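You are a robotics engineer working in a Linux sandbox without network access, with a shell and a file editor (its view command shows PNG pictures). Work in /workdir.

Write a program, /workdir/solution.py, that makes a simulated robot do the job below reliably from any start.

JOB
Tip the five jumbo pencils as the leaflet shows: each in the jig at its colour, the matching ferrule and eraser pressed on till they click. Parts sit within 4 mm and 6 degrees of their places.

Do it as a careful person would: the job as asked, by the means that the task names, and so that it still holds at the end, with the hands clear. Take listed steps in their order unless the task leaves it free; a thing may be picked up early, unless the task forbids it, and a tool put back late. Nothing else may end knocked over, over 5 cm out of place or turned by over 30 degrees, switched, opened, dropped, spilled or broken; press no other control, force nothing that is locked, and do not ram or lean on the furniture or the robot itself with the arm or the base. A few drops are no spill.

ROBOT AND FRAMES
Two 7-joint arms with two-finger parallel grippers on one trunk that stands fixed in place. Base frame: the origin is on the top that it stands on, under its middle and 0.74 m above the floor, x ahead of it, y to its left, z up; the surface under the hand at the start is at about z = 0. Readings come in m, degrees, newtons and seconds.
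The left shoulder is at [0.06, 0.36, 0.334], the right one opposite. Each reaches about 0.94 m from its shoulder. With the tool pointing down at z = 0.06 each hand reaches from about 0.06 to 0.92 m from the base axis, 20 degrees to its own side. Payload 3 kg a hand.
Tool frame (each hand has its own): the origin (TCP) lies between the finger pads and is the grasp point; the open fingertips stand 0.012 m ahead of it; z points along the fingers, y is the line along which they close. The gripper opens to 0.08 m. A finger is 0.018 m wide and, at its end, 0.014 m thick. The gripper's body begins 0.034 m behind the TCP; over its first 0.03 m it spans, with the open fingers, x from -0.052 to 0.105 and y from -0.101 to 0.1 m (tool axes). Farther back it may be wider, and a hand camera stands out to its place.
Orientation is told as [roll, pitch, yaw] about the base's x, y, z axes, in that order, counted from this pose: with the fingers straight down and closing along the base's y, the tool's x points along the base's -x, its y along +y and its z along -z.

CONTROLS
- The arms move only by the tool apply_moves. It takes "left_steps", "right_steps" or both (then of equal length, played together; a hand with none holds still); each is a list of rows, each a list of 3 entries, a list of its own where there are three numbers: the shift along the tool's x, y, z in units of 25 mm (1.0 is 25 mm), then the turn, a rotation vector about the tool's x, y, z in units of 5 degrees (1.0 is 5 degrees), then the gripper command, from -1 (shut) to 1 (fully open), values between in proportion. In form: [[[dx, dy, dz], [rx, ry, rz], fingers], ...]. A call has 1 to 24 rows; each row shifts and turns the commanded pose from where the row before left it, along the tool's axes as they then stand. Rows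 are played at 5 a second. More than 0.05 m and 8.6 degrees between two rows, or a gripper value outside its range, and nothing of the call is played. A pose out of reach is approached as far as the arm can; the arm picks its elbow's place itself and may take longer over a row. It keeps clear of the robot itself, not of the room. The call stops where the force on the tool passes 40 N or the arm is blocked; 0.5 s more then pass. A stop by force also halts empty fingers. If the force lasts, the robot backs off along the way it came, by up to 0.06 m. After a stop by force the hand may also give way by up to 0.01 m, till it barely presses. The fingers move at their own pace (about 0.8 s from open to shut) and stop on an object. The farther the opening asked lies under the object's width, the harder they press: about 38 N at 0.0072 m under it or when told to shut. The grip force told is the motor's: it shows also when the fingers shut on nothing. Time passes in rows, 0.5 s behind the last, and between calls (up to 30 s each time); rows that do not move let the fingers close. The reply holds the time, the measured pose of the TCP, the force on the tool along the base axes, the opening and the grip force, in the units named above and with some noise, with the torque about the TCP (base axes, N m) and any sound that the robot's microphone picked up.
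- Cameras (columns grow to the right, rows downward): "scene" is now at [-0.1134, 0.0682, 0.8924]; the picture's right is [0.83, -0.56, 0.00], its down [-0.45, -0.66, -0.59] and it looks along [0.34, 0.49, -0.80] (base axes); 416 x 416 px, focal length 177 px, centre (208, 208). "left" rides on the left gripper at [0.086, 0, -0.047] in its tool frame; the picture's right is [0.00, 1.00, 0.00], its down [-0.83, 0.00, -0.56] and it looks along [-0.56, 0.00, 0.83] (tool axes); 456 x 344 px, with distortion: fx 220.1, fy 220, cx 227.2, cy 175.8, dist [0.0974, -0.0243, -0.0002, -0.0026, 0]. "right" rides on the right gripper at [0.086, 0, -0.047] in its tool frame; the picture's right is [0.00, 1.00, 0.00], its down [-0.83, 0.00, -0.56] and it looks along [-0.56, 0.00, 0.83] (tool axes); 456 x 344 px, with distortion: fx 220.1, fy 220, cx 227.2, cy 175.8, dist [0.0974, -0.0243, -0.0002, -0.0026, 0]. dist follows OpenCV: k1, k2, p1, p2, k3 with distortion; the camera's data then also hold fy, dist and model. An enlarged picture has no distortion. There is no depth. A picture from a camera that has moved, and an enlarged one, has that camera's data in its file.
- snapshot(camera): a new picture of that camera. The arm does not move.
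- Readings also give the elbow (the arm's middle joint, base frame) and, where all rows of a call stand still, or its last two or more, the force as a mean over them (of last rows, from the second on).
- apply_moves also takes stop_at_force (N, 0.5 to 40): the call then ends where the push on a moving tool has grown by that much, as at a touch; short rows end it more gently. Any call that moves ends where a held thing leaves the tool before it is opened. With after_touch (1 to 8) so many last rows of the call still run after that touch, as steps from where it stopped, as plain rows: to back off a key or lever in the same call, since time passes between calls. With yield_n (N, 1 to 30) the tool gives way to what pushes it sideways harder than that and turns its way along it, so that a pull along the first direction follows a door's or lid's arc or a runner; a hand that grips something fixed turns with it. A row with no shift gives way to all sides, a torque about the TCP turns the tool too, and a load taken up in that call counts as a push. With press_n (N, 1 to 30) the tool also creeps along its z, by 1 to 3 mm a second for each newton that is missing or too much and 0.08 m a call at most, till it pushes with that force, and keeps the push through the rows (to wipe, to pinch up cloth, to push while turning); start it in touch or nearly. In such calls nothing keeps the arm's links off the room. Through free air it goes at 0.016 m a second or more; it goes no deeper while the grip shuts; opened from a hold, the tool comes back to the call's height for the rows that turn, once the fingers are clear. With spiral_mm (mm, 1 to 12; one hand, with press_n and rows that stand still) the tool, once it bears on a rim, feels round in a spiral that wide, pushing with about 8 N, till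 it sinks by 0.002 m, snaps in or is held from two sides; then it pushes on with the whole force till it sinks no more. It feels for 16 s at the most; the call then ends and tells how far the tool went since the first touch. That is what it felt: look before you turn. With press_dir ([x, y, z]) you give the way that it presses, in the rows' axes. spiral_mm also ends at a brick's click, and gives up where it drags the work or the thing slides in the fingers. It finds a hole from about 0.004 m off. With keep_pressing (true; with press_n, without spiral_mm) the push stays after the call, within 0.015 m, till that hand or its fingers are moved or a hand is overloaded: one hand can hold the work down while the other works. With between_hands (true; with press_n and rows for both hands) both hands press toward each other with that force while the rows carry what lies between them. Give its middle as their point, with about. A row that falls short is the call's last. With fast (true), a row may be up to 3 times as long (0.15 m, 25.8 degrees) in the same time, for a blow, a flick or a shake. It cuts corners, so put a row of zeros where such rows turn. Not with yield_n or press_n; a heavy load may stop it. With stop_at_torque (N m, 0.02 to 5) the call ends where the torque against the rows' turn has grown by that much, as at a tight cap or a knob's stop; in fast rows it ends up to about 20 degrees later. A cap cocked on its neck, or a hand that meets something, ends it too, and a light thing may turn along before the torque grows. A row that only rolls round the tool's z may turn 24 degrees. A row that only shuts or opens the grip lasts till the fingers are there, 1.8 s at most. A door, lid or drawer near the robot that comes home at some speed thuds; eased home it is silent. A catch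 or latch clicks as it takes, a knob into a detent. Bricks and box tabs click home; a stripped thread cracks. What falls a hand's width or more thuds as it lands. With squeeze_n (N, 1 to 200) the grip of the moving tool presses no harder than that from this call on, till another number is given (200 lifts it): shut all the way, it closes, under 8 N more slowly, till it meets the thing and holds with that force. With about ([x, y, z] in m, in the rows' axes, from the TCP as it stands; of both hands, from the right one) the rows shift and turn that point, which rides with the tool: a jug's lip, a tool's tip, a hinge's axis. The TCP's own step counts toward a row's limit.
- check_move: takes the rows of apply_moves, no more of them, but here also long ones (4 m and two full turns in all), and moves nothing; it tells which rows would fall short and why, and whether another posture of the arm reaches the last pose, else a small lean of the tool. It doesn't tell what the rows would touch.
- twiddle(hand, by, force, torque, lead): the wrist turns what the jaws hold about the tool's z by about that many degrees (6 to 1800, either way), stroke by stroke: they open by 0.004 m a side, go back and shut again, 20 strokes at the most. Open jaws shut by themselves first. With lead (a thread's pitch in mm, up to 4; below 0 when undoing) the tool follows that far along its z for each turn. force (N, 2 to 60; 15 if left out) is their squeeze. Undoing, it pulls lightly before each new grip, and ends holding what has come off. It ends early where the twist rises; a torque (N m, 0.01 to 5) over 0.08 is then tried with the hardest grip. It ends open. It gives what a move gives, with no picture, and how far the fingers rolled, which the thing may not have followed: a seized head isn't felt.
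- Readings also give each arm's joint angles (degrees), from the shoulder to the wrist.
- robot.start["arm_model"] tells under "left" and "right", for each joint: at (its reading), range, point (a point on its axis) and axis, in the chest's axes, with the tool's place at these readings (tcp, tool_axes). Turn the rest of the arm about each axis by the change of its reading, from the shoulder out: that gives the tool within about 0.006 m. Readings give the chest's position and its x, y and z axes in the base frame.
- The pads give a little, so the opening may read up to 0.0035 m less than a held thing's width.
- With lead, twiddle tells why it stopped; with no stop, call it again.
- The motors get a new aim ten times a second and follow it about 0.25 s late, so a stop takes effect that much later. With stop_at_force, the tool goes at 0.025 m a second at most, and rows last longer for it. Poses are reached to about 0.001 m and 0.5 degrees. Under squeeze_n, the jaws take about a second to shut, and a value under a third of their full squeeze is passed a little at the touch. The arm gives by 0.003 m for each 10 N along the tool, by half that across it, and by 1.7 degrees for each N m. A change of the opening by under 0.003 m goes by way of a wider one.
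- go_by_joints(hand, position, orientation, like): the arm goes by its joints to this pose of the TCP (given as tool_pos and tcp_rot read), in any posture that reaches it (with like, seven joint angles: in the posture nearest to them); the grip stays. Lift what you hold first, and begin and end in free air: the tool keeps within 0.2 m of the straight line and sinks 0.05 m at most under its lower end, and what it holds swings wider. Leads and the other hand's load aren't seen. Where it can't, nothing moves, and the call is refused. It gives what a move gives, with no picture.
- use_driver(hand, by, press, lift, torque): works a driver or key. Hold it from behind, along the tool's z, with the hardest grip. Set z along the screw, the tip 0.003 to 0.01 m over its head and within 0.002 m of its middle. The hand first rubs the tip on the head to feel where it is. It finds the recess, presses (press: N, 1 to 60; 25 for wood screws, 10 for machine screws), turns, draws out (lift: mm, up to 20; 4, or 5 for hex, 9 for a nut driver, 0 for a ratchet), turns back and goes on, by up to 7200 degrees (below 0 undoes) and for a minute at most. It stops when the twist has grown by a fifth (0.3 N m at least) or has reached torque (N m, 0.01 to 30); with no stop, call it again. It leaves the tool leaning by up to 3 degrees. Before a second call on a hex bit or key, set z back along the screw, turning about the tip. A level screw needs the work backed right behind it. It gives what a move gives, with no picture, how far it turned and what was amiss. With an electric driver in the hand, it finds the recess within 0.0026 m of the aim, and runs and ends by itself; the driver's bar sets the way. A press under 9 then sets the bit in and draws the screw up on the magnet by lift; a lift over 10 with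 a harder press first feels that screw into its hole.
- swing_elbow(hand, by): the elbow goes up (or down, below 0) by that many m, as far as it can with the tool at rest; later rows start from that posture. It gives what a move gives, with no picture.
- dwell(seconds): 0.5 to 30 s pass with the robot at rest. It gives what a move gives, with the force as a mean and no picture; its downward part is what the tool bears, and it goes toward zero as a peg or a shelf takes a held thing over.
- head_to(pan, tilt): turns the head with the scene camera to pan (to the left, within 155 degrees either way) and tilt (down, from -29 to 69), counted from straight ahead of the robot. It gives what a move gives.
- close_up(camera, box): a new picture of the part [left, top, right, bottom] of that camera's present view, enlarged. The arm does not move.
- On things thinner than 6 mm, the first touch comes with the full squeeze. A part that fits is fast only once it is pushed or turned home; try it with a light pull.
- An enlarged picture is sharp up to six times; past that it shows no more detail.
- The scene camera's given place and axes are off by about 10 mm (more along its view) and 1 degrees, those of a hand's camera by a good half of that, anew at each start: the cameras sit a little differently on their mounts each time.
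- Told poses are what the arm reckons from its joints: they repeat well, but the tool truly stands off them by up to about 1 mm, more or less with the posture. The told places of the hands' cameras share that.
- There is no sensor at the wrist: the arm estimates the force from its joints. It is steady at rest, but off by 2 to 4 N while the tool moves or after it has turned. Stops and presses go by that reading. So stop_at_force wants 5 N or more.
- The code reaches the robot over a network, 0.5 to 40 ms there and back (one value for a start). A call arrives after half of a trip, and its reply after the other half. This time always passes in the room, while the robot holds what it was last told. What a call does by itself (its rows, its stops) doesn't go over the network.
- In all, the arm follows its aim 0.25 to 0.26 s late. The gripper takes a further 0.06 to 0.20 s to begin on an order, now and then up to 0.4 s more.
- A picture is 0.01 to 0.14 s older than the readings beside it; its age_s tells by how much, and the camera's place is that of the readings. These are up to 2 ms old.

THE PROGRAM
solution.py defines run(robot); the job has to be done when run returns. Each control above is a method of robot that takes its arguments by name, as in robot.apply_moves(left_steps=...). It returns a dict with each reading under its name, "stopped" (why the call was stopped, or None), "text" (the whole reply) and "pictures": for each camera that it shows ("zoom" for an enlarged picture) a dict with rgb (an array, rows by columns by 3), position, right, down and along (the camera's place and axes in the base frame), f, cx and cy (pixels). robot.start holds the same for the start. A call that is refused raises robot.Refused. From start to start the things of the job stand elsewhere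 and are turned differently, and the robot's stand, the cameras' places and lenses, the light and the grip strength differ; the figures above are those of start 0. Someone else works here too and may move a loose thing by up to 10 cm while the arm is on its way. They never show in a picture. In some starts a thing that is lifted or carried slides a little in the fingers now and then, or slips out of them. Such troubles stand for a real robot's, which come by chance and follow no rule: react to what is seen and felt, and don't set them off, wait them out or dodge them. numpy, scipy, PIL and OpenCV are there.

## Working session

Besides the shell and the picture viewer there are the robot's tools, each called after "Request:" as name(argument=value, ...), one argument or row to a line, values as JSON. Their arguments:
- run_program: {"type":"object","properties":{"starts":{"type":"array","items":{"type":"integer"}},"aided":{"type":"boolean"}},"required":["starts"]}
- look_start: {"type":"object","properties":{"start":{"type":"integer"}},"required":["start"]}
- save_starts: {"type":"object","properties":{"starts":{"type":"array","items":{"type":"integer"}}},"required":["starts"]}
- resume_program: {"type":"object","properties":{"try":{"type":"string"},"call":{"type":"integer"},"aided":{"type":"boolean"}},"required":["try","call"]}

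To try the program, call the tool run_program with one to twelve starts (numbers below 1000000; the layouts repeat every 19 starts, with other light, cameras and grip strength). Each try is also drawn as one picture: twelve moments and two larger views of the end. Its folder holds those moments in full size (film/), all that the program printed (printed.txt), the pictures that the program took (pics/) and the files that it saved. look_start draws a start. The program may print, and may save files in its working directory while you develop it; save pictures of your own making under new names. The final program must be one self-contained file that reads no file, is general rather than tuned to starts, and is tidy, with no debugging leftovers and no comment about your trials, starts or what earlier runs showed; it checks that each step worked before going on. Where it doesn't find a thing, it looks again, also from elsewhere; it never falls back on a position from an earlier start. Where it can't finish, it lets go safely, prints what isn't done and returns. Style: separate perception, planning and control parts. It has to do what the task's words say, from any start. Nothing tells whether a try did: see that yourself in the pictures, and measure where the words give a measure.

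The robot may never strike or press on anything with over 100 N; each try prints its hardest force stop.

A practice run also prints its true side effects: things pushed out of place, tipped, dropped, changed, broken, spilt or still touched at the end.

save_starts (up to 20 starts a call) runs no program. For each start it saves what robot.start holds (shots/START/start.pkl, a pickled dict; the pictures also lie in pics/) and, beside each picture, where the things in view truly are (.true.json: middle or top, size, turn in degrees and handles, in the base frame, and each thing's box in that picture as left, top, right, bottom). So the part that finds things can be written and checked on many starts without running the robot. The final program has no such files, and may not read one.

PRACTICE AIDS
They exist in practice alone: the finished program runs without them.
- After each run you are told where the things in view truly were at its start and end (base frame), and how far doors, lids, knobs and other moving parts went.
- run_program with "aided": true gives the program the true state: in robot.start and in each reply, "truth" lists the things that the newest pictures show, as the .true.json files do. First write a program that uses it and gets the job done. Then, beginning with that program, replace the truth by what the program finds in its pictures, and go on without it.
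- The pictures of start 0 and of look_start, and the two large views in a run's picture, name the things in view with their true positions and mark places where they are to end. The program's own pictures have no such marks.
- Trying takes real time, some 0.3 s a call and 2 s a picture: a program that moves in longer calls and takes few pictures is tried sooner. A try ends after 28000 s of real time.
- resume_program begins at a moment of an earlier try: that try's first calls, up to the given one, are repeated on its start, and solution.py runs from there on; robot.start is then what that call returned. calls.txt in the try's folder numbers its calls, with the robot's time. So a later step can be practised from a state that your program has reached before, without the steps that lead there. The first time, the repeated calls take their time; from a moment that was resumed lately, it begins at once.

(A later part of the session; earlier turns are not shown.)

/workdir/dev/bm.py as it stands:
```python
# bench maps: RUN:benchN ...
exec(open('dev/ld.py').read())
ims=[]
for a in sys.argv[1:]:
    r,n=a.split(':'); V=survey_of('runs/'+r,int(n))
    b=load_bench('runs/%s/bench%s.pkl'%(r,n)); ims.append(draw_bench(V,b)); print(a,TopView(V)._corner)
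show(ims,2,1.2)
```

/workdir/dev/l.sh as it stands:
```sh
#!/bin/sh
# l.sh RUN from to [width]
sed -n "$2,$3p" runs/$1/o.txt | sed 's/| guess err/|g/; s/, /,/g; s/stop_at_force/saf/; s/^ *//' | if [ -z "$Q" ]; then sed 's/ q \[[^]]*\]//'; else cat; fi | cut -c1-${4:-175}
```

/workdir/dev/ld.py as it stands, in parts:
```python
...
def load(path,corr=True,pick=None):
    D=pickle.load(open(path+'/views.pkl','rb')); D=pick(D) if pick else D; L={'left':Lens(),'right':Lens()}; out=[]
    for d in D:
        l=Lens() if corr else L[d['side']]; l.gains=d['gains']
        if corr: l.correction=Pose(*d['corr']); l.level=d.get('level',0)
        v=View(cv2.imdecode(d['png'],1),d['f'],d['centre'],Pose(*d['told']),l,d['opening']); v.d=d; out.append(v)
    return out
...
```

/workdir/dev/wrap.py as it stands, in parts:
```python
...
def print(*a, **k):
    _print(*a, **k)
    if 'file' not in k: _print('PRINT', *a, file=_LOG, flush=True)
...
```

View /workdir/pics/m.png

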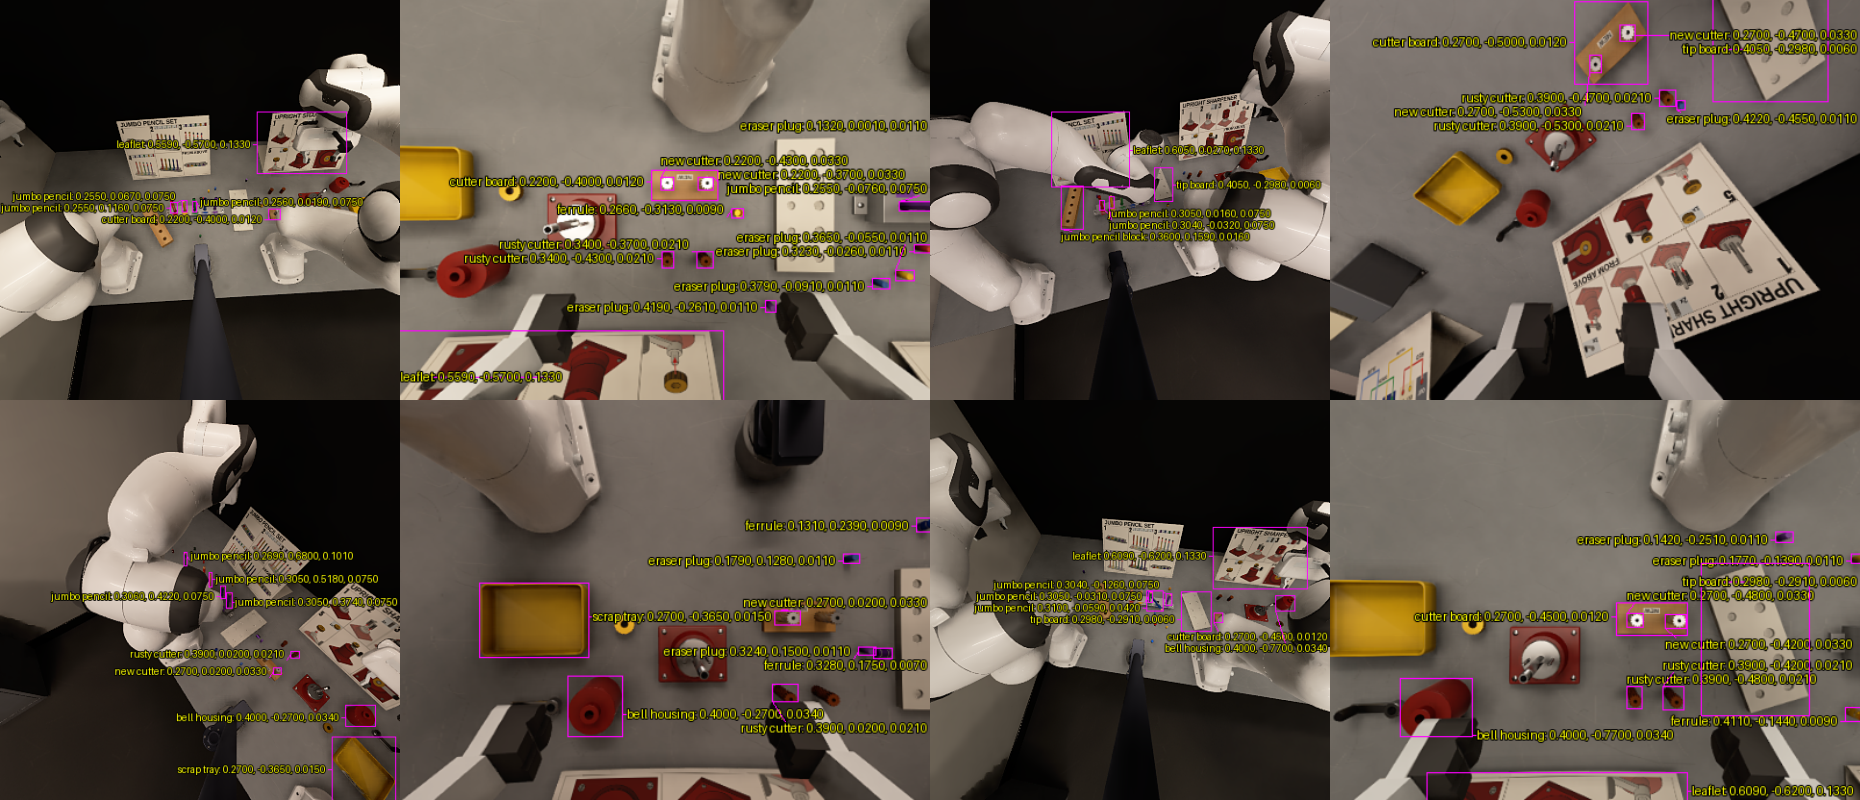

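```bash
cd /workdir && for s in 34 75 68 62; do echo $s; grep -n '^BENCH' runs/030_start$s/o.txt | python -c "
import sys
prev={}
for l in sys.stdin:
    n,r=l.split(':BENCH '); it=dict(x.strip().split(' ',1) for x in r.rsplit(' seated',1)[0].split(';'))
    import re
    def far(a,b):
        if b is None or 'MISS' in a+b: return a!=b
        return max(abs(x-y) for x,y in zip(eval(a.rstrip('L')),eval(b.rstrip('L'))))>0.003 or a[-1]!=b[-1]
    print(' L'+n,' '.join(k+v.replace('0.','.').replace(' ','') for k,v in it.items() if far(v,prev.get(k))),r.rsplit('seated',1)[1].strip()); prev=it
"; done; rm -f pics/m.png; python dev/bm.py 030_start34:1 030_start34:4 030_start75:2 030_start75:3 030_start75:4 030_start68:3
```

```text
34
 L99 rp[.246,.231,.076] yp[.137,.166,.077] gp[.282,.253,.076] bp[.173,.188,.077] pp[.209,.209,.076] rf[.101,-.087,.009] yf[.678,.315,.008]L gf[.253,-.143,.007]L bf[.139,-.057,.009] pf[.319,-.064,.009] re[.324,-.026,.01] ye[.366,-.055,.01] ge[.133,.001,.01] be[.38,-.091,.01] pe[.19,-.316,.01] 0
 L340 rp[.256,.116,.075] yp[.256,.068,.075] gp[.256,.02,.075] bp[.164,.177,.076] yf[.678,.318,.007]L gf[.461,-.2,.007]L pe[.42,-.261,.011] 3
 L571 bp[.256,-.028,.075] pp[.256,-.076,.075] rf[.255,.117,.145] gf[.46,.523,.007]L 6
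 L725 gf[.256,.02,.145] bf[.255,-.027,.145] pf[.255,-.076,.144] 9
75
 L98 rp[.401,.145,.077] yp[.281,.184,.077] gp[.441,.132,.077] bp[.321,.171,.077] pp[.36,.158,.077] rf[.224,-.092,.009] yf[.441,-.136,.009] gf[.735,.158,.007]L bf[.226,-.304,.009] pf[.245,-.167,.009] re[.432,-.058,.011] ye[.258,-.305,.011] ge[.4,-.038,.011] be[.423,-.456,.011] pe[.389,.03,.011] 0
 L197 rp[.396,.286,.007]L bf[.179,-.021,.009] 0
 L377 yp[.305,-.033,.075] gp[.305,-.081,.075] bp[.305,-.129,.075] pp[.305,-.177,.075] 4
 L613 rp[.305,.015,.075] rf[.305,.014,.144] yf[.306,-.033,.145] bf[.305,-.13,.144] pf[.316,-.294,.024]L 7
 L789 pp[.308,.109,.008]L gf[.405,-.276,.016] pfMISSING 7
 L936 pp[.305,-.177,.075] gf[.306,-.081,.144] pf[.305,-.177,.143] 10
68
 L97 rp[.329,.223,.076] yp[.203,.219,.076] gp[.372,.225,.076] bp[.246,.22,.076] pp[.288,.222,.076] rf[.283,-.291,.009] yf[.492,-.283,.009] gf[.312,-.148,.009] bf[.07,-.233,.009] pf[.46,-.175,.009] re[.162,-.222,.01] ye[.425,-.132,.01] ge[.426,.103,.01] be[.331,-.282,.01] pe[.365,.088,.01] 0
 L200 rp[.323,.177,.069] bf[.38,.479,.009] 0
 L431 rp[.304,.115,.075] yp[.304,.067,.075] gp[.304,.019,.075] bp[.304,-.029,.075] pp[.304,-.077,.075] rf[.481,-.278,.007]L pf[.73,.086,.007]L 5
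 L666 rf[.305,.115,.144] yf[.304,.068,.145] gf[.304,.019,.143] bf[.305,-.03,.145] pf[.46,-.175,.009] 9
 L950 pf[.305,-.076,.145] re[.305,.115,.157] ye[.304,.068,.156] ge[.305,.019,.156] be[.304,-.029,.156] pe[.305,-.076,.156] 15
62
 L104 rp[.318,.241,.076] yp[.201,.194,.076] gp[.357,.257,.076] bp[.24,.21,.076] pp[.278,.226,.076] rf[.184,-.079,.009] yf[.412,-.144,.009] gf[.26,-.222,.007]L bf[.093,-.07,.009] pf[.254,-.103,.009] re[.409,-.052,.011] ye[.177,-.139,.011] ge[.22,-.115,.011] be[.245,-.071,.011] pe[.142,-.251,.011] 0
 L304 rp[.305,.066,.075] yp[.305,.018,.075] gp[.347,.151,.069] gf[.378,.451,.007]L pf[.46,.39,.009] 2
 L458 bp[.519,-.376,.007]L 2
 L521 gp[.335,.192,.029]L 2
 L584  2
 L749 gp[.305,-.03,.075] bp[.31,-.059,.043]L pp[.305,-.126,.075] 4
030_start34:1 [-0.08       -0.73076412]
030_start34:4 [-0.08       -0.73515363]
030_start75:2 [-0.08       -0.82743467]
030_start75:3 [-0.08       -0.82895711]
030_start75:4 [-0.08       -0.82813705]
030_start68:3 [-0.08       -0.73030928]
```

View /workdir/pics/m.png

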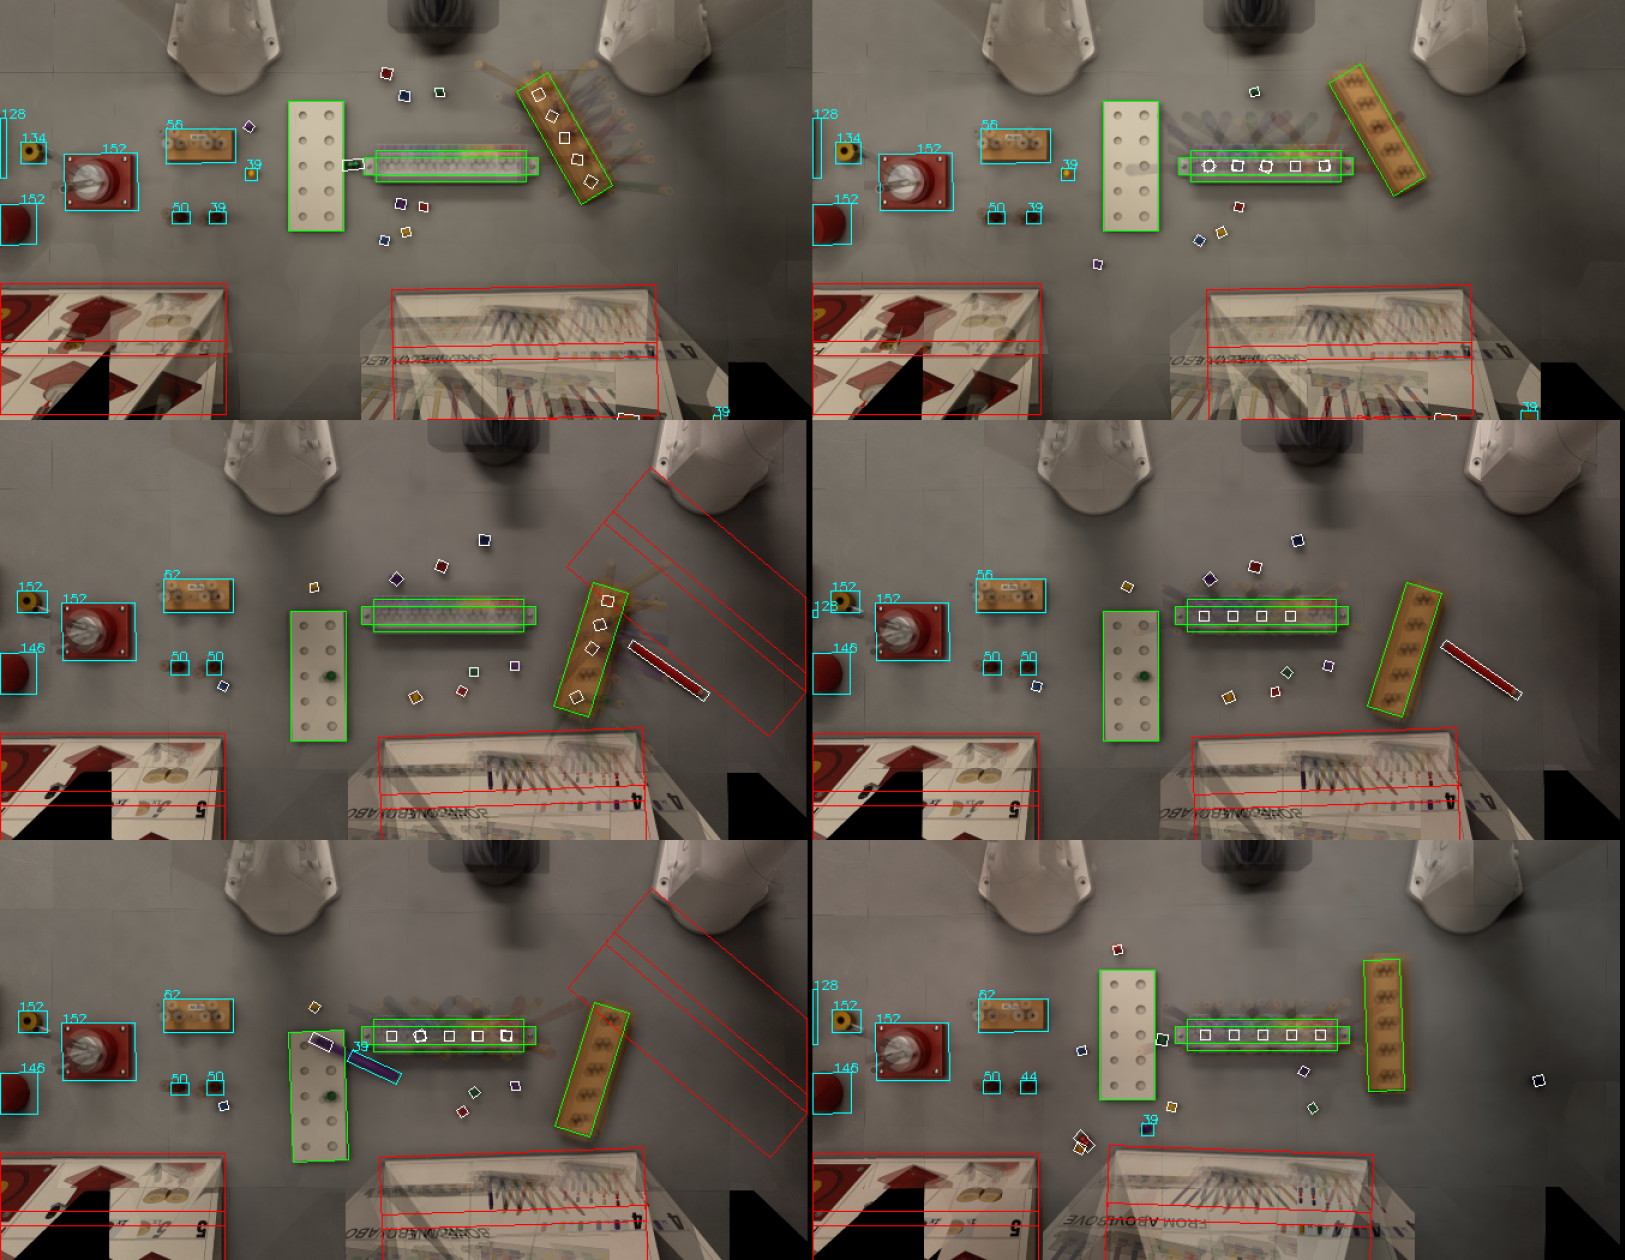

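```bash
cd /workdir && Q=1 dev/l.sh 030_start75 563 596 200; cat src/3_rods.py
```

```text
#797 ap l 869.0 [0.2787,-0.1771,0.1947] [0.4,-11.8,109.8] q [41,24,30,109,-13,63,-174] F [0.0,0.0,-3.9] 0.0129   
fit v90 n1 purple pencil  match 0.93 moved [-0.1,0.2,-0.1] err [1.4,-0.0,-0.1] tilt 0.1/0 |g [1.5,-0.3,-0.1] tilt 0.1/0
fit v90 n2 purple pencil  match 0.92 moved [-0.3,0.1,0.3] err [1.2,-0.1,-0.4] tilt 0.2/0 |g [1.5,-0.3,-0.1] tilt 0.1/0
fit v91 n1 purple ferrule HELD match 0.96 moved [0.0,0.1,-0.0] err [0.7,-0.4,-0.5] tilt 0.4/1 |g [0.7,-0.5,-0.5] tilt 0.4/1
#800 ap l 870.2 [0.305,-0.178,0.1947] [-0.3,-11.9,109.8] q [40,25,29,106,-14,64,-175] F [-2.7,0.1,-2.5] 0.0129   
MISS purple ferrule [1.2,-2.1,0.0] pitch 12
#801 ap l 872.8 [0.307,-0.179,0.1698] [-0.3,-11.9,109.9] q [40,28,28,106,-16,62,-174] F [3.2,-0.1,1.2] 0.0129 {'saf': 9}  
#802 ap l 875.1 [0.3067,-0.1805,0.1639] [-0.3,-11.9,109.9] q [40,29,28,106,-16,61,-174] F [-1.3,-0.1,-0.2] 0.0129 {'saf': 7} stopped in row 9 (left hand): the force on the tool changed by as much as w
#803 ap l 886.3 [0.306,-0.1802,0.1568] [-0.2,-12.6,109.8] q [40,30,28,106,-17,61,-174] F [-1.9,0.2,-1.0] 0.0129 {'press_n': 8,'spiral_mm': 4} stopped in row 12 (left hand): it sank and bears again,or 
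#804 ap l 889.2 [0.3065,-0.1812,0.1558] [-0.3,-12.3,109.8] q [40,30,28,106,-17,61,-173] F [-0.8,0.3,9.0] 0.0129 {'press_n': 9}  
#805 ap l 891.6 [0.3063,-0.1818,0.1565] [-0.3,-12.3,109.8] q [40,30,28,106,-17,61,-173] F [-1.5,1.0,-2.5] 0.0258   
#806 ap l 893.5 [0.3065,-0.1798,0.1799] [-0.3,-12.3,109.8] q [40,28,29,106,-16,63,-174] F [0.3,-0.5,-0.5] 0.0258 {'saf': 20}  
fit v92 n1 purple ferrule  match 0.92 moved [-1.6,-0.1,-0.3] err [-1.7,0.2,-2.7] tilt 0.0/20 |g [-0.2,0.3,-3.4] tilt 0.0/20
fit v92 n1 purple ferrule  match 0.92 moved [-1.6,-0.1,-0.3] err [-1.7,0.2,-2.7] tilt 0.0/20 |g [-0.2,0.3,-3.4] tilt 0.0/20
#808 ap l 895.3 [0.3065,-0.1799,0.18] [-0.3,-12.3,109.8] q [40,28,29,106,-16,63,-174] F [0.2,-0.3,-0.4] 0.0   
#809 ap l 897.0 [0.3017,-0.1709,0.1726] [-0.3,-12.2,109.8] q [39,27,29,108,-16,61,-174] F [0.5,-0.6,0.8] 0.0 {'saf': 9}  
edge off [-1.0,-0.4,0.3] was [3.8,-9.4,7.7]
#810 ap l 899.0 [0.3019,-0.1706,0.1644] [-0.3,-12.3,109.8] q [39,27,29,109,-16,61,-174] F [-0.5,-0.1,0.1] 0.0 {'saf': 7}  
#811 ap l 901.9 [0.3022,-0.1706,0.1226] [-0.3,-12.2,109.9] q [40,32,28,109,-19,56,-172] F [-1.5,4.3,7.5] 0.0 {'press_n': 15}  ['heard: snap']
#812 ap l 903.6 [0.3018,-0.1709,0.1505] [-0.2,-12.2,109.8] q [39,29,29,109,-17,59,-173] F [-0.1,-0.3,-1.1] 0.0 {'saf': 20}  
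#813 ap l 905.1 [0.3062,-0.1784,0.2117] [-0.2,-12.1,110.3] q [38,25,31,105,-14,66,-174] F [1.0,-0.9,-1.2] 0.0   
PRINT Setback: there is no way to grip the green ferrule
> look_again cpu 257
#814 ap l 915.2 [0.3061,-0.1784,0.2116] [-0.2,-12.1,110.3] q [38,25,31,105,-14,66,-174] F [0.9,-0.6,-0.4] 0.0258   ['heard: thud']
> survey cpu 257
#815 ap l 917.2 [0.3062,-0.1784,0.2115] [-0.2,-12.1,110.3] q [38,25,31,105,-14,66,-174] F [0.8,-0.7,0.1] 0.0799   
#816 go l 920.1 [0.3856,0.0856,0.2952] [-24.1,7.3,-124.5] q [27,-4,14,126,-3,83,-81] F [1.9,-1.4,-2.2] 0.0799 {'dq': 1.3}  
#817 go l 923.0 [0.2933,0.2693,0.3435] [-0.2,33.9,-0.1] q [14,-32,1,146,8,99,13] F [0.5,-0.7,-0.3] 0.0799 {'dq': 0.5}  
#818 ap l 923.8 [0.2934,0.2692,0.3433] [-0.2,33.9,-0.2] q [14,-32,1,146,8,99,13] F [0.7,-0.8,-0.3] 0.0799   
#829 go l 926.1 [0.4635,0.1689,0.3424] [-0.1,34.0,-0.2] q [-1,2,21,112,10,97,19] F [0.0,1.9,1.8] 0.0799 {'dq': 4.5}  
#830 ap l 926.8 [0.4632,0.1692,0.3425] [-0.2,34.0,-0.2] q [-1,2,21,112,11,97,19] F [0.5,1.6,1.9] 0.0799   
#841 go l 929.3 [0.2936,0.069,0.3434] [0.1,34.0,0.1] q [36,-15,4,133,22,90,34] F [1.7,-1.6,1.4] 0.0799 {'dq': 0.9}  
#842 ap l 930.0 [0.2936,0.069,0.3433] [0.0,34.0,0.1] q [36,-15,4,133,22,90,34] F [1.4,-1.9,1.4] 0.0799   
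#853 ap r 932.5 [0.2997,-0.5614,0.4576] [0.0,0.2,-40.0] q [-40,-45,0,140,0,85,0] F [-2.2,0.0,-1.9] 0.0796   


# --- The parts, found by laying their outlines over the pictures

@dataclass(frozen=True)
class Leeway:
    """How far a part may be from a guess: shifted, turned about its x, and tipped about its y."""
    across: float
    up: float
    swing: float
    tip: float
    reach: float = 0.006   # how far from the guessed outline an edge is looked for


STANDING = Leeway(0.01, 0.001, 0.1, 0.1)
LEANING = Leeway(0.01, 0.001, 1.5, 1.5)
LYING = Leeway(0.01, 0.002, 40, 3)
SEATED = Leeway(0.003, 0.002, 0.3, 0.3)
MATE = Leeway(0.0015, 0.0007, 0.3, 0.3, reach=0.0035)
HELD = Leeway(0.0015, 0.003, 0.3, 3)


@dataclass
class Sighting:
    kind: Kind
    pose: Pose
    match: float   # the share of its outline that the pictures bear out

    @property
    def middle(self):
        return self.pose.apply(UP * self.kind.length / 2)


@dataclass
class Edge:
    """The outline of a patch in one view, and how far outside it the picture has its edge."""
    view: View
    patch: Patch
    points: np.ndarray
    normals: np.ndarray
    offsets: np.ndarray

    def shifts(self, pose, others):
        """How far the outline moves outward from one pose of the rod to each of the others."""
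        points = np.array([each.apply(self.points) for each in (pose, *others)])
        pixels = self.view.project(points)
        outward = ((pixels[1:] - pixels[0]) * self.normals).sum(2)
        return (outward * self.view.depth(points[0]) / self.view.f).T


def credible(sightings):
    """Those that the pictures bear out well enough, the best first."""
    return sorted((s for s in sightings if s.match > 0.4), key=lambda s: -s.match)


def outline_points(view, patch, pose, span):
    """Points along a patch's outline in a view (in the rod's frame), and the outline's normals."""
    around = turn(UP, np.arange(0, 360, 10)) @ X
    rims = np.vstack([around * radius + UP * height for height, radius in patch.circles])
    pixels = view.project(pose.apply(rims))
    hull = cv2.convexHull(np.float32(pixels), returnPoints=False)[:, 0]
    hull = np.r_[hull, hull[0]]
    sides = np.diff(pixels[hull], axis=0)
    way = np.r_[0, np.cumsum(np.linalg.norm(sides, axis=1))]
    marks = np.arange(0.1, way[-1], 0.001 * view.f / view.depth(pose.apply(rims)).mean())
    points = np.column_stack([np.interp(marks, way, values) for values in rims[hull].T])
    along = sides[np.searchsorted(way, marks) - 1]
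    wanted = (span[0] <= points[:, 2]) & (points[:, 2] <= min(span[1], patch.shown_below)) \
        & view.sees(pose.apply(points))
    return points[wanted], unit(along[wanted, ::-1] * (1, -1))


def edge_offsets(view, colour, points, normals, reach):
    """How far beyond each outline point its colour ends; NaN if that is not within reach."""
    steps = np.arange(-reach, reach, 0.0001)
    per_metre = normals * (view.f / view.depth(points))[:, None]
    probes = np.float32(view.project(points)[:, None] + steps[:, None] * per_metre[:, None])
    inside = cv2.remap(view.mask(colour).view(np.uint8), probes, None, cv2.INTER_NEAREST)
    last = np.cumsum(inside - 0.2, axis=1).argmax(1)
    shades = np.sqrt(view.sample(probes) + 0.05)
    change = np.linalg.norm(np.gradient(cv2.blur(shades, (3, 1)), axis=1), axis=2)
    sharpest = (change * np.exp(-((steps - steps[last, None] - 0.0003) / 0.0015) ** 4)).argmax(1)
    return np.where((last > 0) & (last < len(steps) - 1), steps[sharpest], np.nan)


def find_edges(views, kind, colour, pose, span, reach):
    for view, patch in itertools.product(views, kind.patches):
        ends = pose.apply(np.outer((0, kind.length), UP))
        if view.depth(ends).min() > 0.02 and view.shows(np.linspace(*ends, 5)).any():
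            points, normals = outline_points(view, patch, pose, span)
            if len(points):
                yield Edge(view, patch, points, normals, edge_offsets(
                    view, patch.tint(colour, pose.p[2]), pose.apply(points), normals, reach))


def robust_step(slopes, offsets, values):
    """The change of values, each expected within one of zero, that best explains the offsets."""
    slopes, offsets = slopes[np.isfinite(offsets)] / 0.001, offsets[np.isfinite(offsets)] / 0.001
    weights = np.ones(len(offsets))
    for _ in range(10):
        step = np.linalg.solve(slopes.T * weights @ slopes + np.eye(len(values)),
                               slopes.T * weights @ offsets - values)
        weights = (1 + (3 * (slopes @ step - offsets)) ** 2) ** -0.7
    return step


def fit_rod(views, kind, colour, guess, leeway, span=(-1, 1)):
    """Move a part's outline from a guess onto the pictures; span limits the length that counts."""
    pivot = UP * min(kind.bare + 0.01, kind.length / 2 if leeway.swing > 5 else 1)
    scale = np.array([leeway.across, leeway.across, leeway.up, leeway.swing, leeway.tip])

    def pose_at(values):
        change = values * scale
        axes = guess.R @ Rotation.from_rotvec([*change[3:], 0], degrees=True).as_matrix()
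        return Pose(guess.apply(pivot) + change[:3] - axes @ pivot, axes)

    best = np.zeros(5)
    for share in (1, 0.8, 0.6, 0.4):
        pose = pose_at(best)
        edges = list(find_edges(views, kind, colour, pose, span, max(leeway.reach * share, 0.003)))
        if not edges:
            return Sighting(kind, guess, 0.0)
        nudged = [pose_at(best + nudge) for nudge in 0.01 * np.eye(5)]
        slopes = np.vstack([edge.shifts(pose, nudged) / 0.01 for edge in edges])
        swells = np.repeat(np.diag([edge.patch.swell for edge in edges]),
                           [len(edge.points) for edge in edges], axis=0)
        offsets = np.concatenate([edge.offsets for edge in edges])
        step = robust_step(np.c_[slopes, swells], offsets, np.pad(best, (0, len(edges))))
        best = best + step[:5]
    misses = np.nan_to_num(slopes @ step[:5] - offsets, nan=1.0)
    return Sighting(kind, pose_at(best), np.exp(-(misses / 0.0012) ** 2).mean())


def identify(views, colour, spot, ground, kinds=(FERRULE, ERASER)):
    """The best reading of a small patch of colour as each of these kinds, standing or lying."""
    foot = np.r_[spot[:2], ground]
    standing = replace(STANDING, up=0.004) if ground else STANDING
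    for kind in kinds:
        tries = [fit_rod(views, kind, colour, Pose(foot), standing)]
        for axis in turn(UP, [0, 45, 90, 135]) @ X:
            guess = Pose(foot + UP * kind.radius - axis * kind.length / 2, axes_along(axis))
            tries.append(fit_rod(views, kind, colour, guess, LYING))
        yield max(tries, key=lambda sighting: sighting.match)
```

```bash
cd /workdir && sed -n 1,125p src/2_views.py; cat dev/ld.py dev/t21.py
```

```text
# ======================================================================================
# Perception: pictures, and what can be told from them
# ======================================================================================

# First and last hue, and least saturation.
TINTS = {"red": (335, 14, 0.42), "wood": (14, 42, 0.3), "brass": (24, 68, 0.45),
         "yellow": (24, 68, 0.45), "green": (85, 175, 0.26), "blue": (195, 248, 0.28),
         "purple": (252, 325, 0.27)}


@dataclass
class Lens:
    """What has been learnt of a hand camera."""
    gains: np.ndarray = None               # undo its colour cast
    correction: Pose = Pose(np.zeros(3))   # how it sits on its mount
    level: float = 0.0                     # how much higher it is than its arm reckons


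@dataclass(eq=False)
class View:
    """An undistorted picture of a hand camera."""
    rgb: np.ndarray
    f: float
    centre: np.ndarray
    told: Pose
    lens: Lens
    opening: float

    @property
    def pose(self):
        return (self.told @ self.lens.correction).shifted(UP * self.lens.level)

    @property
    def tool(self):
        return (self.told @ CAMERA_MOUNT.inverse()).shifted(UP * self.lens.level)

    @property
    def size(self):
        return self.rgb.shape[1::-1]

    def depth(self, points):
        return self.pose.inverse().apply(points)[..., 2]

    def project(self, points):
        local = self.pose.inverse().apply(points)
        return self.centre + self.f * local[..., :2] / np.maximum(local[..., 2:], 1e-3)

    def shows(self, points):
        pixels = self.project(points)
        return ((pixels > 1) & (pixels < np.subtract(self.size, 2))).all(-1)

    def sees(self, points):
        """Which points are in the picture and not behind a finger."""
        column, row = self.project(points).round().clip(0, np.subtract(self.size, 1)).astype(int).T
        return self.shows(points) & self.unhidden[row, column]

    def on_level(self, pixels, height):
        """Where the rays through these pixels meet a level plane."""
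        slopes = (np.asarray(pixels) - self.centre) / self.f
        rays = np.insert(slopes, 2, 1, axis=-1) @ self.pose.R.T
        return self.pose.p + rays * (height - self.pose.p[2]) / rays[..., 2:]

    def _smoothed(self, rgb):
        return cv2.GaussianBlur(rgb * np.float32(self.lens.gains / 255), (0, 0), 0.7)

    def sample(self, pixels):
        """The colours at a two-dimensional grid of pixels."""
        left, top = np.clip(pixels.min((0, 1)).astype(int) - 6, 0, np.subtract(self.size, 1))
        right, bottom = np.maximum(pixels.max((0, 1)).astype(int) + 7, 1)
        return cv2.remap(self._smoothed(self.rgb[top:bottom, left:right]),
                         np.float32(pixels - (left, top)), None, cv2.INTER_CUBIC,
                         borderMode=cv2.BORDER_REPLICATE).clip(0)

    @cached_property
    def brightness(self):
        return np.float16(np.log(self._smoothed(self.rgb).max(2) + 0.05))

    @cached_property
    def tints(self):
        """For each pixel, a bit for each of the tints that it has."""
        hue, saturation, value = cv2.split(cv2.cvtColor(self._smoothed(self.rgb),
                                                        cv2.COLOR_RGB2HSV))
        golden = hue + 50 * saturation > 72
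        bits = np.zeros(hue.shape, np.uint8)
        for bit, (name, (first, last, least)) in enumerate(TINTS.items()):
            mask = ((hue - first) % 360 < (last - first) % 360) & (saturation > least) \
                & (saturation * value > 0.06 * least) \
                & {"yellow": golden, "wood": ~golden}.get(name, True)
            mask = cv2.medianBlur(np.uint8(mask), 3)
            bits |= cv2.morphologyEx(mask, cv2.MORPH_CLOSE, np.ones((5, 5))) << bit
        return bits

    def mask(self, tint):
        return self.tints & (1 << list(TINTS).index(tint)) > 0

    @cached_property
    def unhidden(self):
        """The pixels that the hand's own fingers do not cover."""
        free = np.ones(self.rgb.shape[:2], np.uint8)
        for side in (-1, 1):
            pixels = self.project(self.tool.apply(finger_points(self.opening) * (1, side, 1)))
            hull = cv2.convexHull(pixels.astype(np.int32))
            cv2.fillConvexPoly(free, hull, 0)
            cv2.polylines(free, [hull], True, 0, 1 + int(0.4 * self.opening * self.f))
        return free.astype(bool)


def grey_balance(rgb):
    """Gains that turn the bench, which fills most of a wide picture, to neutral grey."""
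    pixels = cv2.blur(rgb.astype(np.float32), (5, 5)).reshape(-1, 3) + 1
    return np.median(pixels[:, 1:2] / pixels, axis=0)


def stitch(wide, tiles, scale):
    """One large view from a wide picture and enlarged tiles of it, each with its own exposure."""
    rgb = cv2.resize(wide.rgb, None, fx=scale, fy=scale)
    whole = replace(wide, rgb=rgb, f=wide.f * scale, centre=(wide.centre + 0.5) * scale - 0.5)
    rough = rgb.copy()
    for tile in tiles:
        corners = np.float32([(0, 0), (1, 0), (1, 1), (0, 1)]) * np.float32(tile.size)
        placed = np.float32(whole.project(tile.on_level(corners, 0)))
        onto = cv2.getPerspectiveTransform(corners, placed)
        sharp = cv2.warpPerspective(tile.rgb, onto, whole.size)
import glob,pickle,sys,time
for _f in sorted(glob.glob('src/*.py')): exec(compile(open(_f).read(),_f,'exec'))
LAY=pickle.load(open('dev/layouts.pkl','rb'))
def load(path,corr=True,pick=None):
    D=pickle.load(open(path+'/views.pkl','rb')); D=pick(D) if pick else D; L={'left':Lens(),'right':Lens()}; out=[]
    for d in D:
        l=Lens() if corr else L[d['side']]; l.gains=d['gains']
        if corr: l.correction=Pose(*d['corr']); l.level=d.get('level',0)
        v=View(cv2.imdecode(d['png'],1),d['f'],d['centre'],Pose(*d['told']),l,d['opening']); v.d=d; out.append(v)
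    return out
def show(ims,cols,scale=1.0,gamma=1.0):
    h=max(i.shape[0] for i in ims); w=max(i.shape[1] for i in ims); rows=-(-len(ims)//cols); o=np.zeros((rows*h,cols*w,3),np.uint8)
    for k,i in enumerate(ims):
        if i.ndim==2: i=np.dstack([i]*3)
        o[k//cols*h:k//cols*h+i.shape[0],k%cols*w:k%cols*w+i.shape[1]]=i
    o=(255*(o/255.)**gamma).astype(np.uint8)
    cv2.imwrite('pics/m.png',cv2.resize(o,None,fx=scale,fy=scale,interpolation=cv2.INTER_AREA)[...,::-1])
PAL=dict(red=(255,0,0),wood=(160,110,60),yellow=(255,255,0),green=(0,255,0),blue=(0,90,255),purple=(220,0,255))
def paint(v):
    o=v.rgb//3
    for c,m in v.masks.items(): o[m]=PAL[c]
    return o
def loadcal(path):
    V=load(path,False); rough=find_jig([v for v in V if v.d['tag']=='survey'])
    for side in('right','left'):
        vs=[v for v in V if v.d['side']==side and v.d['tag'] in('survey','cal')]; j=calibrate(vs[0].lens,vs,[v for v in V if v.d['side']==side and v.d['tag'] in('survey','first','fingers')],rough)
    return V,j
def load14(s):
    V=load('runs/014_start%d'%s,False); p,R,L=pickle.load(open('dev/cal14.pkl','rb'))[s]
    for v in V: c=L[v.d['side']]; v.lens.correction=Pose(c[0],c[1]); v.lens.level=c[2]
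    return [v for v in V if v.d['tag']=='survey'],Bench([Part(k,c) for k in(PENCIL,FERRULE,ERASER) for c in COLOURS],Pose(p,R))
TN={'pencil':'jumbo pencil','ferrule':'ferrule','eraser':'eraser plug'}
def draw_bench(V,b):
    top=TopView(V); w=[top._layer(v,v.unhidden,0.01) for v in V]
    im=(sum(top._layer(v,v.rgb,0.01)*x[...,None] for v,x in zip(V,w))/np.maximum(sum(w),1)[...,None]).astype(np.uint8)
    for S,col in((b.leaflets,(255,0,0)),(b.trays+b.jig_solids(),(0,255,0)),(b.clutter,(0,255,255)),([p.solid() for p in b.parts if p.pose is not None],(255,255,255))):
        for s in S:
            cs=contours(top.cover([s],0)); cv2.polylines(im,cs,True,col)
            if S is b.clutter: cv2.putText(im,'%d'%(s.top*1000),tuple(cs[0][0].tolist()),0,0.35,col)
    return im[30:380]
def score(b,T):
    out=[]
    for p in b.parts:
        if p.pose is None: out.append(str(p)+' MISSING'); continue
        t=min([t for t in T if t['name']==TN[p.kind.name]],key=lambda t:np.linalg.norm(t['centre']-p.middle))
        out.append('%s%s %.1f/%d%s'%(p.colour[0],p.kind.name[0],np.linalg.norm(t['centre']-p.middle)*1000,getattr(p,'match',0)*100,('' if p.upright else 'L')+('!' if p.upright==(t['tilt']>45) else '')))
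    return ' '.join(out)
def draw_fit(v,kind,colour,pose,span=(-1,1),size=300,pad=0.012):
    P=pose.apply(np.outer(np.clip(span,0,kind.length),UP)); px=v.project(P); c=px.mean(0); h=np.abs(px-c).max()+pad*v.f/v.depth(P).min(); k=size/2/h
    M=np.array([[k,0,size/2-k*c[0]],[0,k,size/2-k*c[1]]]); im=cv2.warpAffine(np.clip(v.rgb*v.lens.gains,0,255).astype(np.uint8),M,(size,size))
    for _e in find_edges([v],kind,colour,pose,span,0.003):
        pts,n,off=_e.points,_e.normals,_e.offsets
        W=pose.apply(pts); a=v.project(W); e=a+n*(off*v.f/v.depth(W))[:,None]
        for p,q in zip(a,e):
            cv2.circle(im,tuple((M@np.r_[p,1]).round().astype(int).tolist()),0,(255,255,255))
            if np.isfinite(q[0]): cv2.circle(im,tuple((M@np.r_[q,1]).round().astype(int).tolist()),1,(0,255,255))
    return im

def load_bench(path):
    d=pickle.load(open(path,'rb')); sol=lambda S:[Solid(Pose(p,R),h,r) for p,R,h,r in S]
    b=Bench([Part(k,c) for k in KINDS for c in COLOURS],Pose(*d['jig']),sol(d['leaflets']),sol(d['trays']),sol(d['clutter']))
    b.trays=[replace(t,radius=0.0005) for t in b.trays]
    for p,(ps,f) in zip(b.parts,d['parts']): p.pose=ps and Pose(*ps); p.fitted=f
    return b
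KN={k.name:k for k in KINDS}

def terr(v,kind,pose):
    T=[t for t in v.d['truth'] or [] if t['name']==TN[kind.name]]
    if not T: return np.full(3,np.nan),None
    m=pose.apply(UP*kind.length/2); t=min(T,key=lambda t:np.linalg.norm(t['centre']-m)); side=v.tool.R[:,1]
    return ((m-t['centre'])@np.column_stack([np.cross(UP,side),side,UP])*1000).round(1),t

def survey_of(path,n):
    def pick(D):
        calls=sorted({d['call'] for d in D if d['tag']=='survey'}); return [d for d in D if d['tag']=='survey' and d['call']==calls[n-1]]
    return load(path,True,pick)
# offline perception on the first survey of runs: t21.py RUN...
exec(open('dev/ld.py').read())
for r in sys.argv[1:]:
    V=survey_of('runs/'+r,1); s=int(r.split('start')[1]); b=Bench([Part(k,c) for k in KINDS for c in COLOURS],find_jig(V))
    read_bench(V,b); T=[t for v in V for t in v.d['truth'] or []]+list(LAY[s%19])
    print(r,b.jig.p.round(2),score(b,T).replace('/0',''),len(b.leaflets),len(b.trays),len(b.clutter),flush=True)
    sol=lambda S:[(s.pose.p,s.pose.R,s.half,s.radius) for s in S]; pr=lambda p:p and (p.p,p.R)
    pickle.dump(dict(jig=pr(b.jig),parts=[(pr(p.pose),p.fitted) for p in b.parts],leaflets=sol(b.leaflets),trays=sol(b.trays),clutter=sol(b.clutter)),open('dev/bench%d.pkl'%s,'wb'))
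    cv2.imwrite('/tmp/b%d.png'%s,draw_bench(V,b))
```

```bash
cd /workdir && dev/l.sh 030_start62 320 424 150 | grep -v ' go \|PRINT\|^> \|MISHAP' | grep 'fit\|saf.: [79]\|MISS\|spiral' | sed 's/(right hand): the force.*//; s/|g.*//' ; echo;  dev/l.sh 030_start58 390 460 150 | grep 'HELD\|saf.: [79]\|MISS\|spiral' | sed 's/(left hand): the force.*//'
```

```text
fit v46 n3 blue pencil  match 0.79 moved [0.5,-0.2,-0.4] err [0.3,-0.6,-0.1] tilt 0.4/0 
#507 ap r 496.2 [0.2403,0.2118,0.1279] [-0.1,-11.8,170.0] F [0.7,-0.6,2.8] 0.026 {'saf': 9}  
fit v47 n1 blue pencil HELD match 0.74 moved [4.1,-0.4,0.1] err [2.2,0.1,14.2] tilt 3.0/1 
fit v48 n1 blue pencil HELD match 0.69 moved [-0.1,-0.4,-0.1] err [3.2,0.2,14.2] tilt 0.3/4 
MISS blue pencil [-1.8,-2.8,0.0] pitch 15
#518 ap r 510.9 [0.3045,-0.0787,0.1705] [0.0,-15.4,-140.1] F [2.1,-1.2,1.7] 0.011 {'saf': 9} stopped in row 8 
fit v49 n1 blue pencil HELD match 0.51 moved [0.3,-0.9,0.2] err [3.2,-0.6,0.1] tilt 0.3/4 
#527 ap r 523.2 [0.3056,-0.0778,0.1757] [0.0,-15.4,159.9] F [1.0,-0.5,-1.5] 0.011 {'saf': 9}  
#528 ap r 525.1 [0.3046,-0.0776,0.1705] [-0.1,-15.4,159.9] F [-0.5,0.2,1.3] 0.011 {'saf': 7} stopped in row 7 
#529 ap r 542.2 [0.3048,-0.0779,0.1681] [-0.4,-15.2,159.4] F [1.1,0.7,8.9] 0.011 {'press_n': 8,'spiral_mm': 4}  ['the right tool went since the first 
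fit v50 n1 blue pencil HELD match 0.55 moved [1.1,-0.2,-0.3] err [4.8,-1.2,-2.0] tilt 1.4/5 
#538 ap r 554.7 [0.3058,-0.0778,0.1755] [0.4,-16.9,110.3] F [3.2,-0.9,0.4] 0.011 {'saf': 9}  
#539 ap r 556.7 [0.3054,-0.0778,0.1682] [0.3,-16.9,110.3] F [0.8,-1.2,0.4] 0.011 {'saf': 7} stopped in row 8 
#540 ap r 573.6 [0.3055,-0.0782,0.1662] [0.0,-17.1,110.5] F [-0.8,-1.3,4.9] 0.0112 {'press_n': 8,'spiral_mm': 4}  ['the right tool went since the firs
fit v51 n1 blue pencil HELD match 0.50 moved [0.5,-0.2,-0.1] err [4.4,-0.6,-1.7] tilt 1.0/6 
#550 ap r 588.8 [0.3002,-0.078,0.1726] [-0.3,-17.5,0.3] F [0.1,0.6,2.5] 0.0112 {'saf': 9}  
#551 ap r 591.0 [0.3009,-0.0766,0.1661] [-0.3,-17.5,0.3] F [0.4,2.0,0.4] 0.0112 {'saf': 7} stopped in row 8 
#552 ap r 607.9 [0.2975,-0.0788,0.1639] [0.0,-17.5,-0.2] F [-0.8,1.6,7.7] 0.0112 {'press_n': 8,'spiral_mm': 4}  ['the right tool went since the first 
fit v52 n1 blue pencil HELD match 0.40 moved [-0.2,-0.2,0.1] err [5.3,-0.3,-1.2] tilt 0.9/8 
#562 ap r 621.3 [0.305,-0.0786,0.1709] [-0.1,-17.1,-59.9] F [-0.7,-1.0,0.6] 0.0112 {'saf': 9}  
#563 ap r 623.2 [0.3056,-0.0794,0.1644] [0.0,-17.1,-59.9] F [1.3,1.8,1.3] 0.0112 {'saf': 7} stopped in row 7 
#564 ap r 640.1 [0.3031,-0.0802,0.1626] [0.2,-17.3,-60.0] F [-0.2,-0.2,8.0] 0.0112 {'press_n': 8,'spiral_mm': 4}  ['the right tool went since the firs
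fit v53 n1 blue pencil HELD match 0.53 moved [-0.7,-0.2,0.2] err [5.0,-0.7,0.1] tilt 0.8/8 
#574 ap r 654.8 [0.3025,-0.0813,0.169] [0.1,-16.7,59.6] F [-0.8,0.5,0.6] 0.0112 {'saf': 9}  
#575 ap r 656.6 [0.3018,-0.0827,0.1648] [0.1,-16.7,59.6] F [0.1,0.4,1.1] 0.0112 {'saf': 7} stopped in row 6 
#576 ap r 673.5 [0.2982,-0.0793,0.1634] [-0.7,-16.7,60.6] F [1.9,-2.3,6.8] 0.0114 {'press_n': 8,'spiral_mm': 4}  ['the right tool went since the first
fit v54 n1 blue pencil HELD match 0.39 moved [1.5,-1.5,-0.4] err [5.7,-0.6,-0.4] tilt 1.5/6 
#585 ap r 691.7 [0.46,-0.3489,0.1295] [-0.4,-17.1,-179.7] F [0.8,0.3,-0.7] 0.0112 {'saf': 7}  
fit v55 n1 blue pencil  match 0.00 moved [0.0,0.0,0.0] err [152.5,367.5,-5.3] tilt 0.5/0 

#572 ap l 586.3 [0.3531,-0.1291,0.017] [0.1,18.1,-106.4] F [-0.2,-0.3,1.7] 0.0257 {'saf': 9}  
fit v58 n1 purple pencil HELD match 0.83 moved [0.2,0.2,-0.6] err [-1.6,0.8,0.4] tilt 91.1/90 |g [-1.6,0.6,0.0] tilt 90.2/90
fit v59 n1 purple pencil HELD match 0.69 moved [0.3,0.3,-1.0] err [3.6,0.7,0.8] tilt 1.1/1 |g [2.8,0.4,0.8] tilt 0.5/1
MISS purple pencil [-2.5,-1.9,0.0] pitch 74
#585 ap l 605.6 [0.3105,-0.0835,0.1621] [-1.0,-73.9,151.0] F [-0.4,-0.8,0.4] 0.0122 {'saf': 9}  
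#586 ap l 607.5 [0.3105,-0.0845,0.1579] [-1.0,-73.9,150.9] F [-0.5,1.4,-0.1] 0.0122 {'saf': 7} stopped in row 7 
#587 ap l 624.6 [0.31,-0.0848,0.1561] [-1.3,-73.9,151.4] F [0.9,1.2,5.1] 0.0109 {'press_n': 8,'spiral_mm': 4}  ['the left tool went since the first to
fit v60 n1 purple pencil HELD match 0.91 moved [0.5,-0.8,-1.9] err [5.2,0.4,-1.0] tilt 1.8/2 |g [3.7,1.0,-1.0] tilt 0.2/2
#597 ap l 636.9 [0.307,-0.0869,0.1627] [-0.2,-75.5,110.3] F [-0.1,0.0,0.5] 0.0109 {'saf': 9}  
#598 ap l 639.3 [0.3079,-0.086,0.1557] [-0.1,-75.5,110.2] F [-0.6,-0.4,0.3] 0.0109 {'saf': 7} stopped in row 9 
#599 ap l 656.4 [0.3083,-0.0862,0.1545] [0.3,-75.6,107.9] F [0.1,-2.1,5.8] 0.0107 {'press_n': 8,'spiral_mm': 4}  ['the left tool went since the first 
fit v61 n1 purple pencil HELD match 0.99 moved [-0.3,0.3,1.2] err [0.7,-1.3,1.7] tilt 89.1/88 |g [0.7,-1.6,2.7] tilt 90.3/88
#611 ap l 678.9 [0.3641,0.5251,0.0193] [-0.3,15.7,30.1] F [-0.5,0.8,2.9] 0.0107 {'saf': 7}  
```

```bash
cd /workdir && cat > /tmp/a.py <<'E'
import glob,re,numpy as np
R={}
for f in glob.glob('runs/0[23][480]_*/o.txt'):
    L=open(f).read().split('\n')
    for i,l in enumerate(L):
        if l.startswith('MISS '):
            e=eval(l[l.index('['):l.index(']')+1]); R.setdefault(l.split()[2],[]).append((round(float(np.hypot(*e[:2])),1),not any('spiral' in x or 'MISHAP' in x for x in L[i+1:i+4])))
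for k,v in R.items():
    v=np.array(v); print(k,[(lo,'%d/%d'%(v[(v[:,0]>=lo)&(v[:,0]<lo+.45),1].sum(),((v[:,0]>=lo)&(v[:,0]<lo+.45)).sum())) for lo in (1.8,2.25,2.7,3.15)])
E
python /tmp/a.py; python dev/t9.py 030_start62:6:bp; Q=1 dev/l.sh 030_start74 135 140 330; python - <<'E'
import pickle
for r in ('028','030'):
    d=pickle.load(open('/workdir/runs/%s_start74/bench1.pkl'%r,'rb')); print([(p.round(3),[round(float(x),3) for x in h]) for p,R,h,r in d['clutter'] if abs(p[1]+.45)<.02],d['parts'][11][0][0],d['parts'][5][0][0])
E
```

```text
pencil [(1.8, '7/11'), (2.25, '7/14'), (2.7, '3/18'), (3.15, '7/16')]
ferrule [(1.8, '5/11'), (2.25, '1/8'), (2.7, '0/6'), (3.15, '0/9')]
eraser [(1.8, '0/9'), (2.25, '2/8'), (2.7, '0/5'), (3.15, '0/8')]
[ 0.3101 -0.0594  0.0426] [-0.74 -0.67 -0.  ] near: [('jig', 0.007, 0.036), ('jig', 0.034, 0.009), ('green pencil', 0.021, 0.144), ('purple pencil', 0.059, 0.144)]
  jig 1.4 [-0.009  0.013  0.012] [  -0.   42. -138.] L
  jig 1.4 [ 0.009 -0.013  0.012] [  0. -42.  42.] L
  green pencil -5.2 [ 0.019 -0.025 -0.066] [  -0.  -27. -138.] 
  green pencil -5.2 [-0.019  0.025 -0.066] [ 0. 27. 42.] 
  purple pencil -6.5 [-0.01  -0.05  -0.066] [ 0. -0. 42.] 
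  green pencil -6.9 [-0.019  0.025 -0.036] [  0. -42.  42.] 
  green pencil -6.9 [ 0.019 -0.025 -0.036] [  -0.   42. -138.] 
  purple pencil -7.2 [ 0.009  0.05  -0.066] [   0.    0. -138.] 
> pick right yellow eraser cpu 85
#270 go r 229.1 [0.2715,-0.3092,0.2182] [-0.6,52.2,44.0] q [-7,-16,35,155,-8,88,-18] F [-0.9,-0.4,-0.4] 0.026 {'dq': 1.8}  
#271 go r 230.7 [0.246,-0.3856,0.221] [0.2,51.0,0.1] q [-39,-22,36,158,4,91,-13] F [-0.3,1.4,-0.3] 0.026 {'dq': 2.9}  
#272 ap r 231.5 [0.2461,-0.3856,0.221] [0.2,51.0,0.2] q [-39,-22,36,158,4,91,-13] F [-0.3,1.3,-0.3] 0.026   
check right hand would fall short: row 10 (row 10: the arm would meet the robot's body; short by 0.017 m and 0.0 degrees; no clear posture reaches the last pose from here; it does with the tool turned by [-7.0,11.0,8.0] degrees about the base axes)
!! MISHAP in pick the right arm does not reach down
[(array([ 0.273, -0.447,  0.028]), [0.055, 0.025, 0.028])] [ 0.17952605 -0.37363631  0.        ] [ 0.26405998 -0.35218155  0.        ]
[(array([ 0.272, -0.447,  0.031]), [0.056, 0.024, 0.031])] [ 0.1792759  -0.37353161  0.        ] [ 0.26377814 -0.35217623  0.        ]
```

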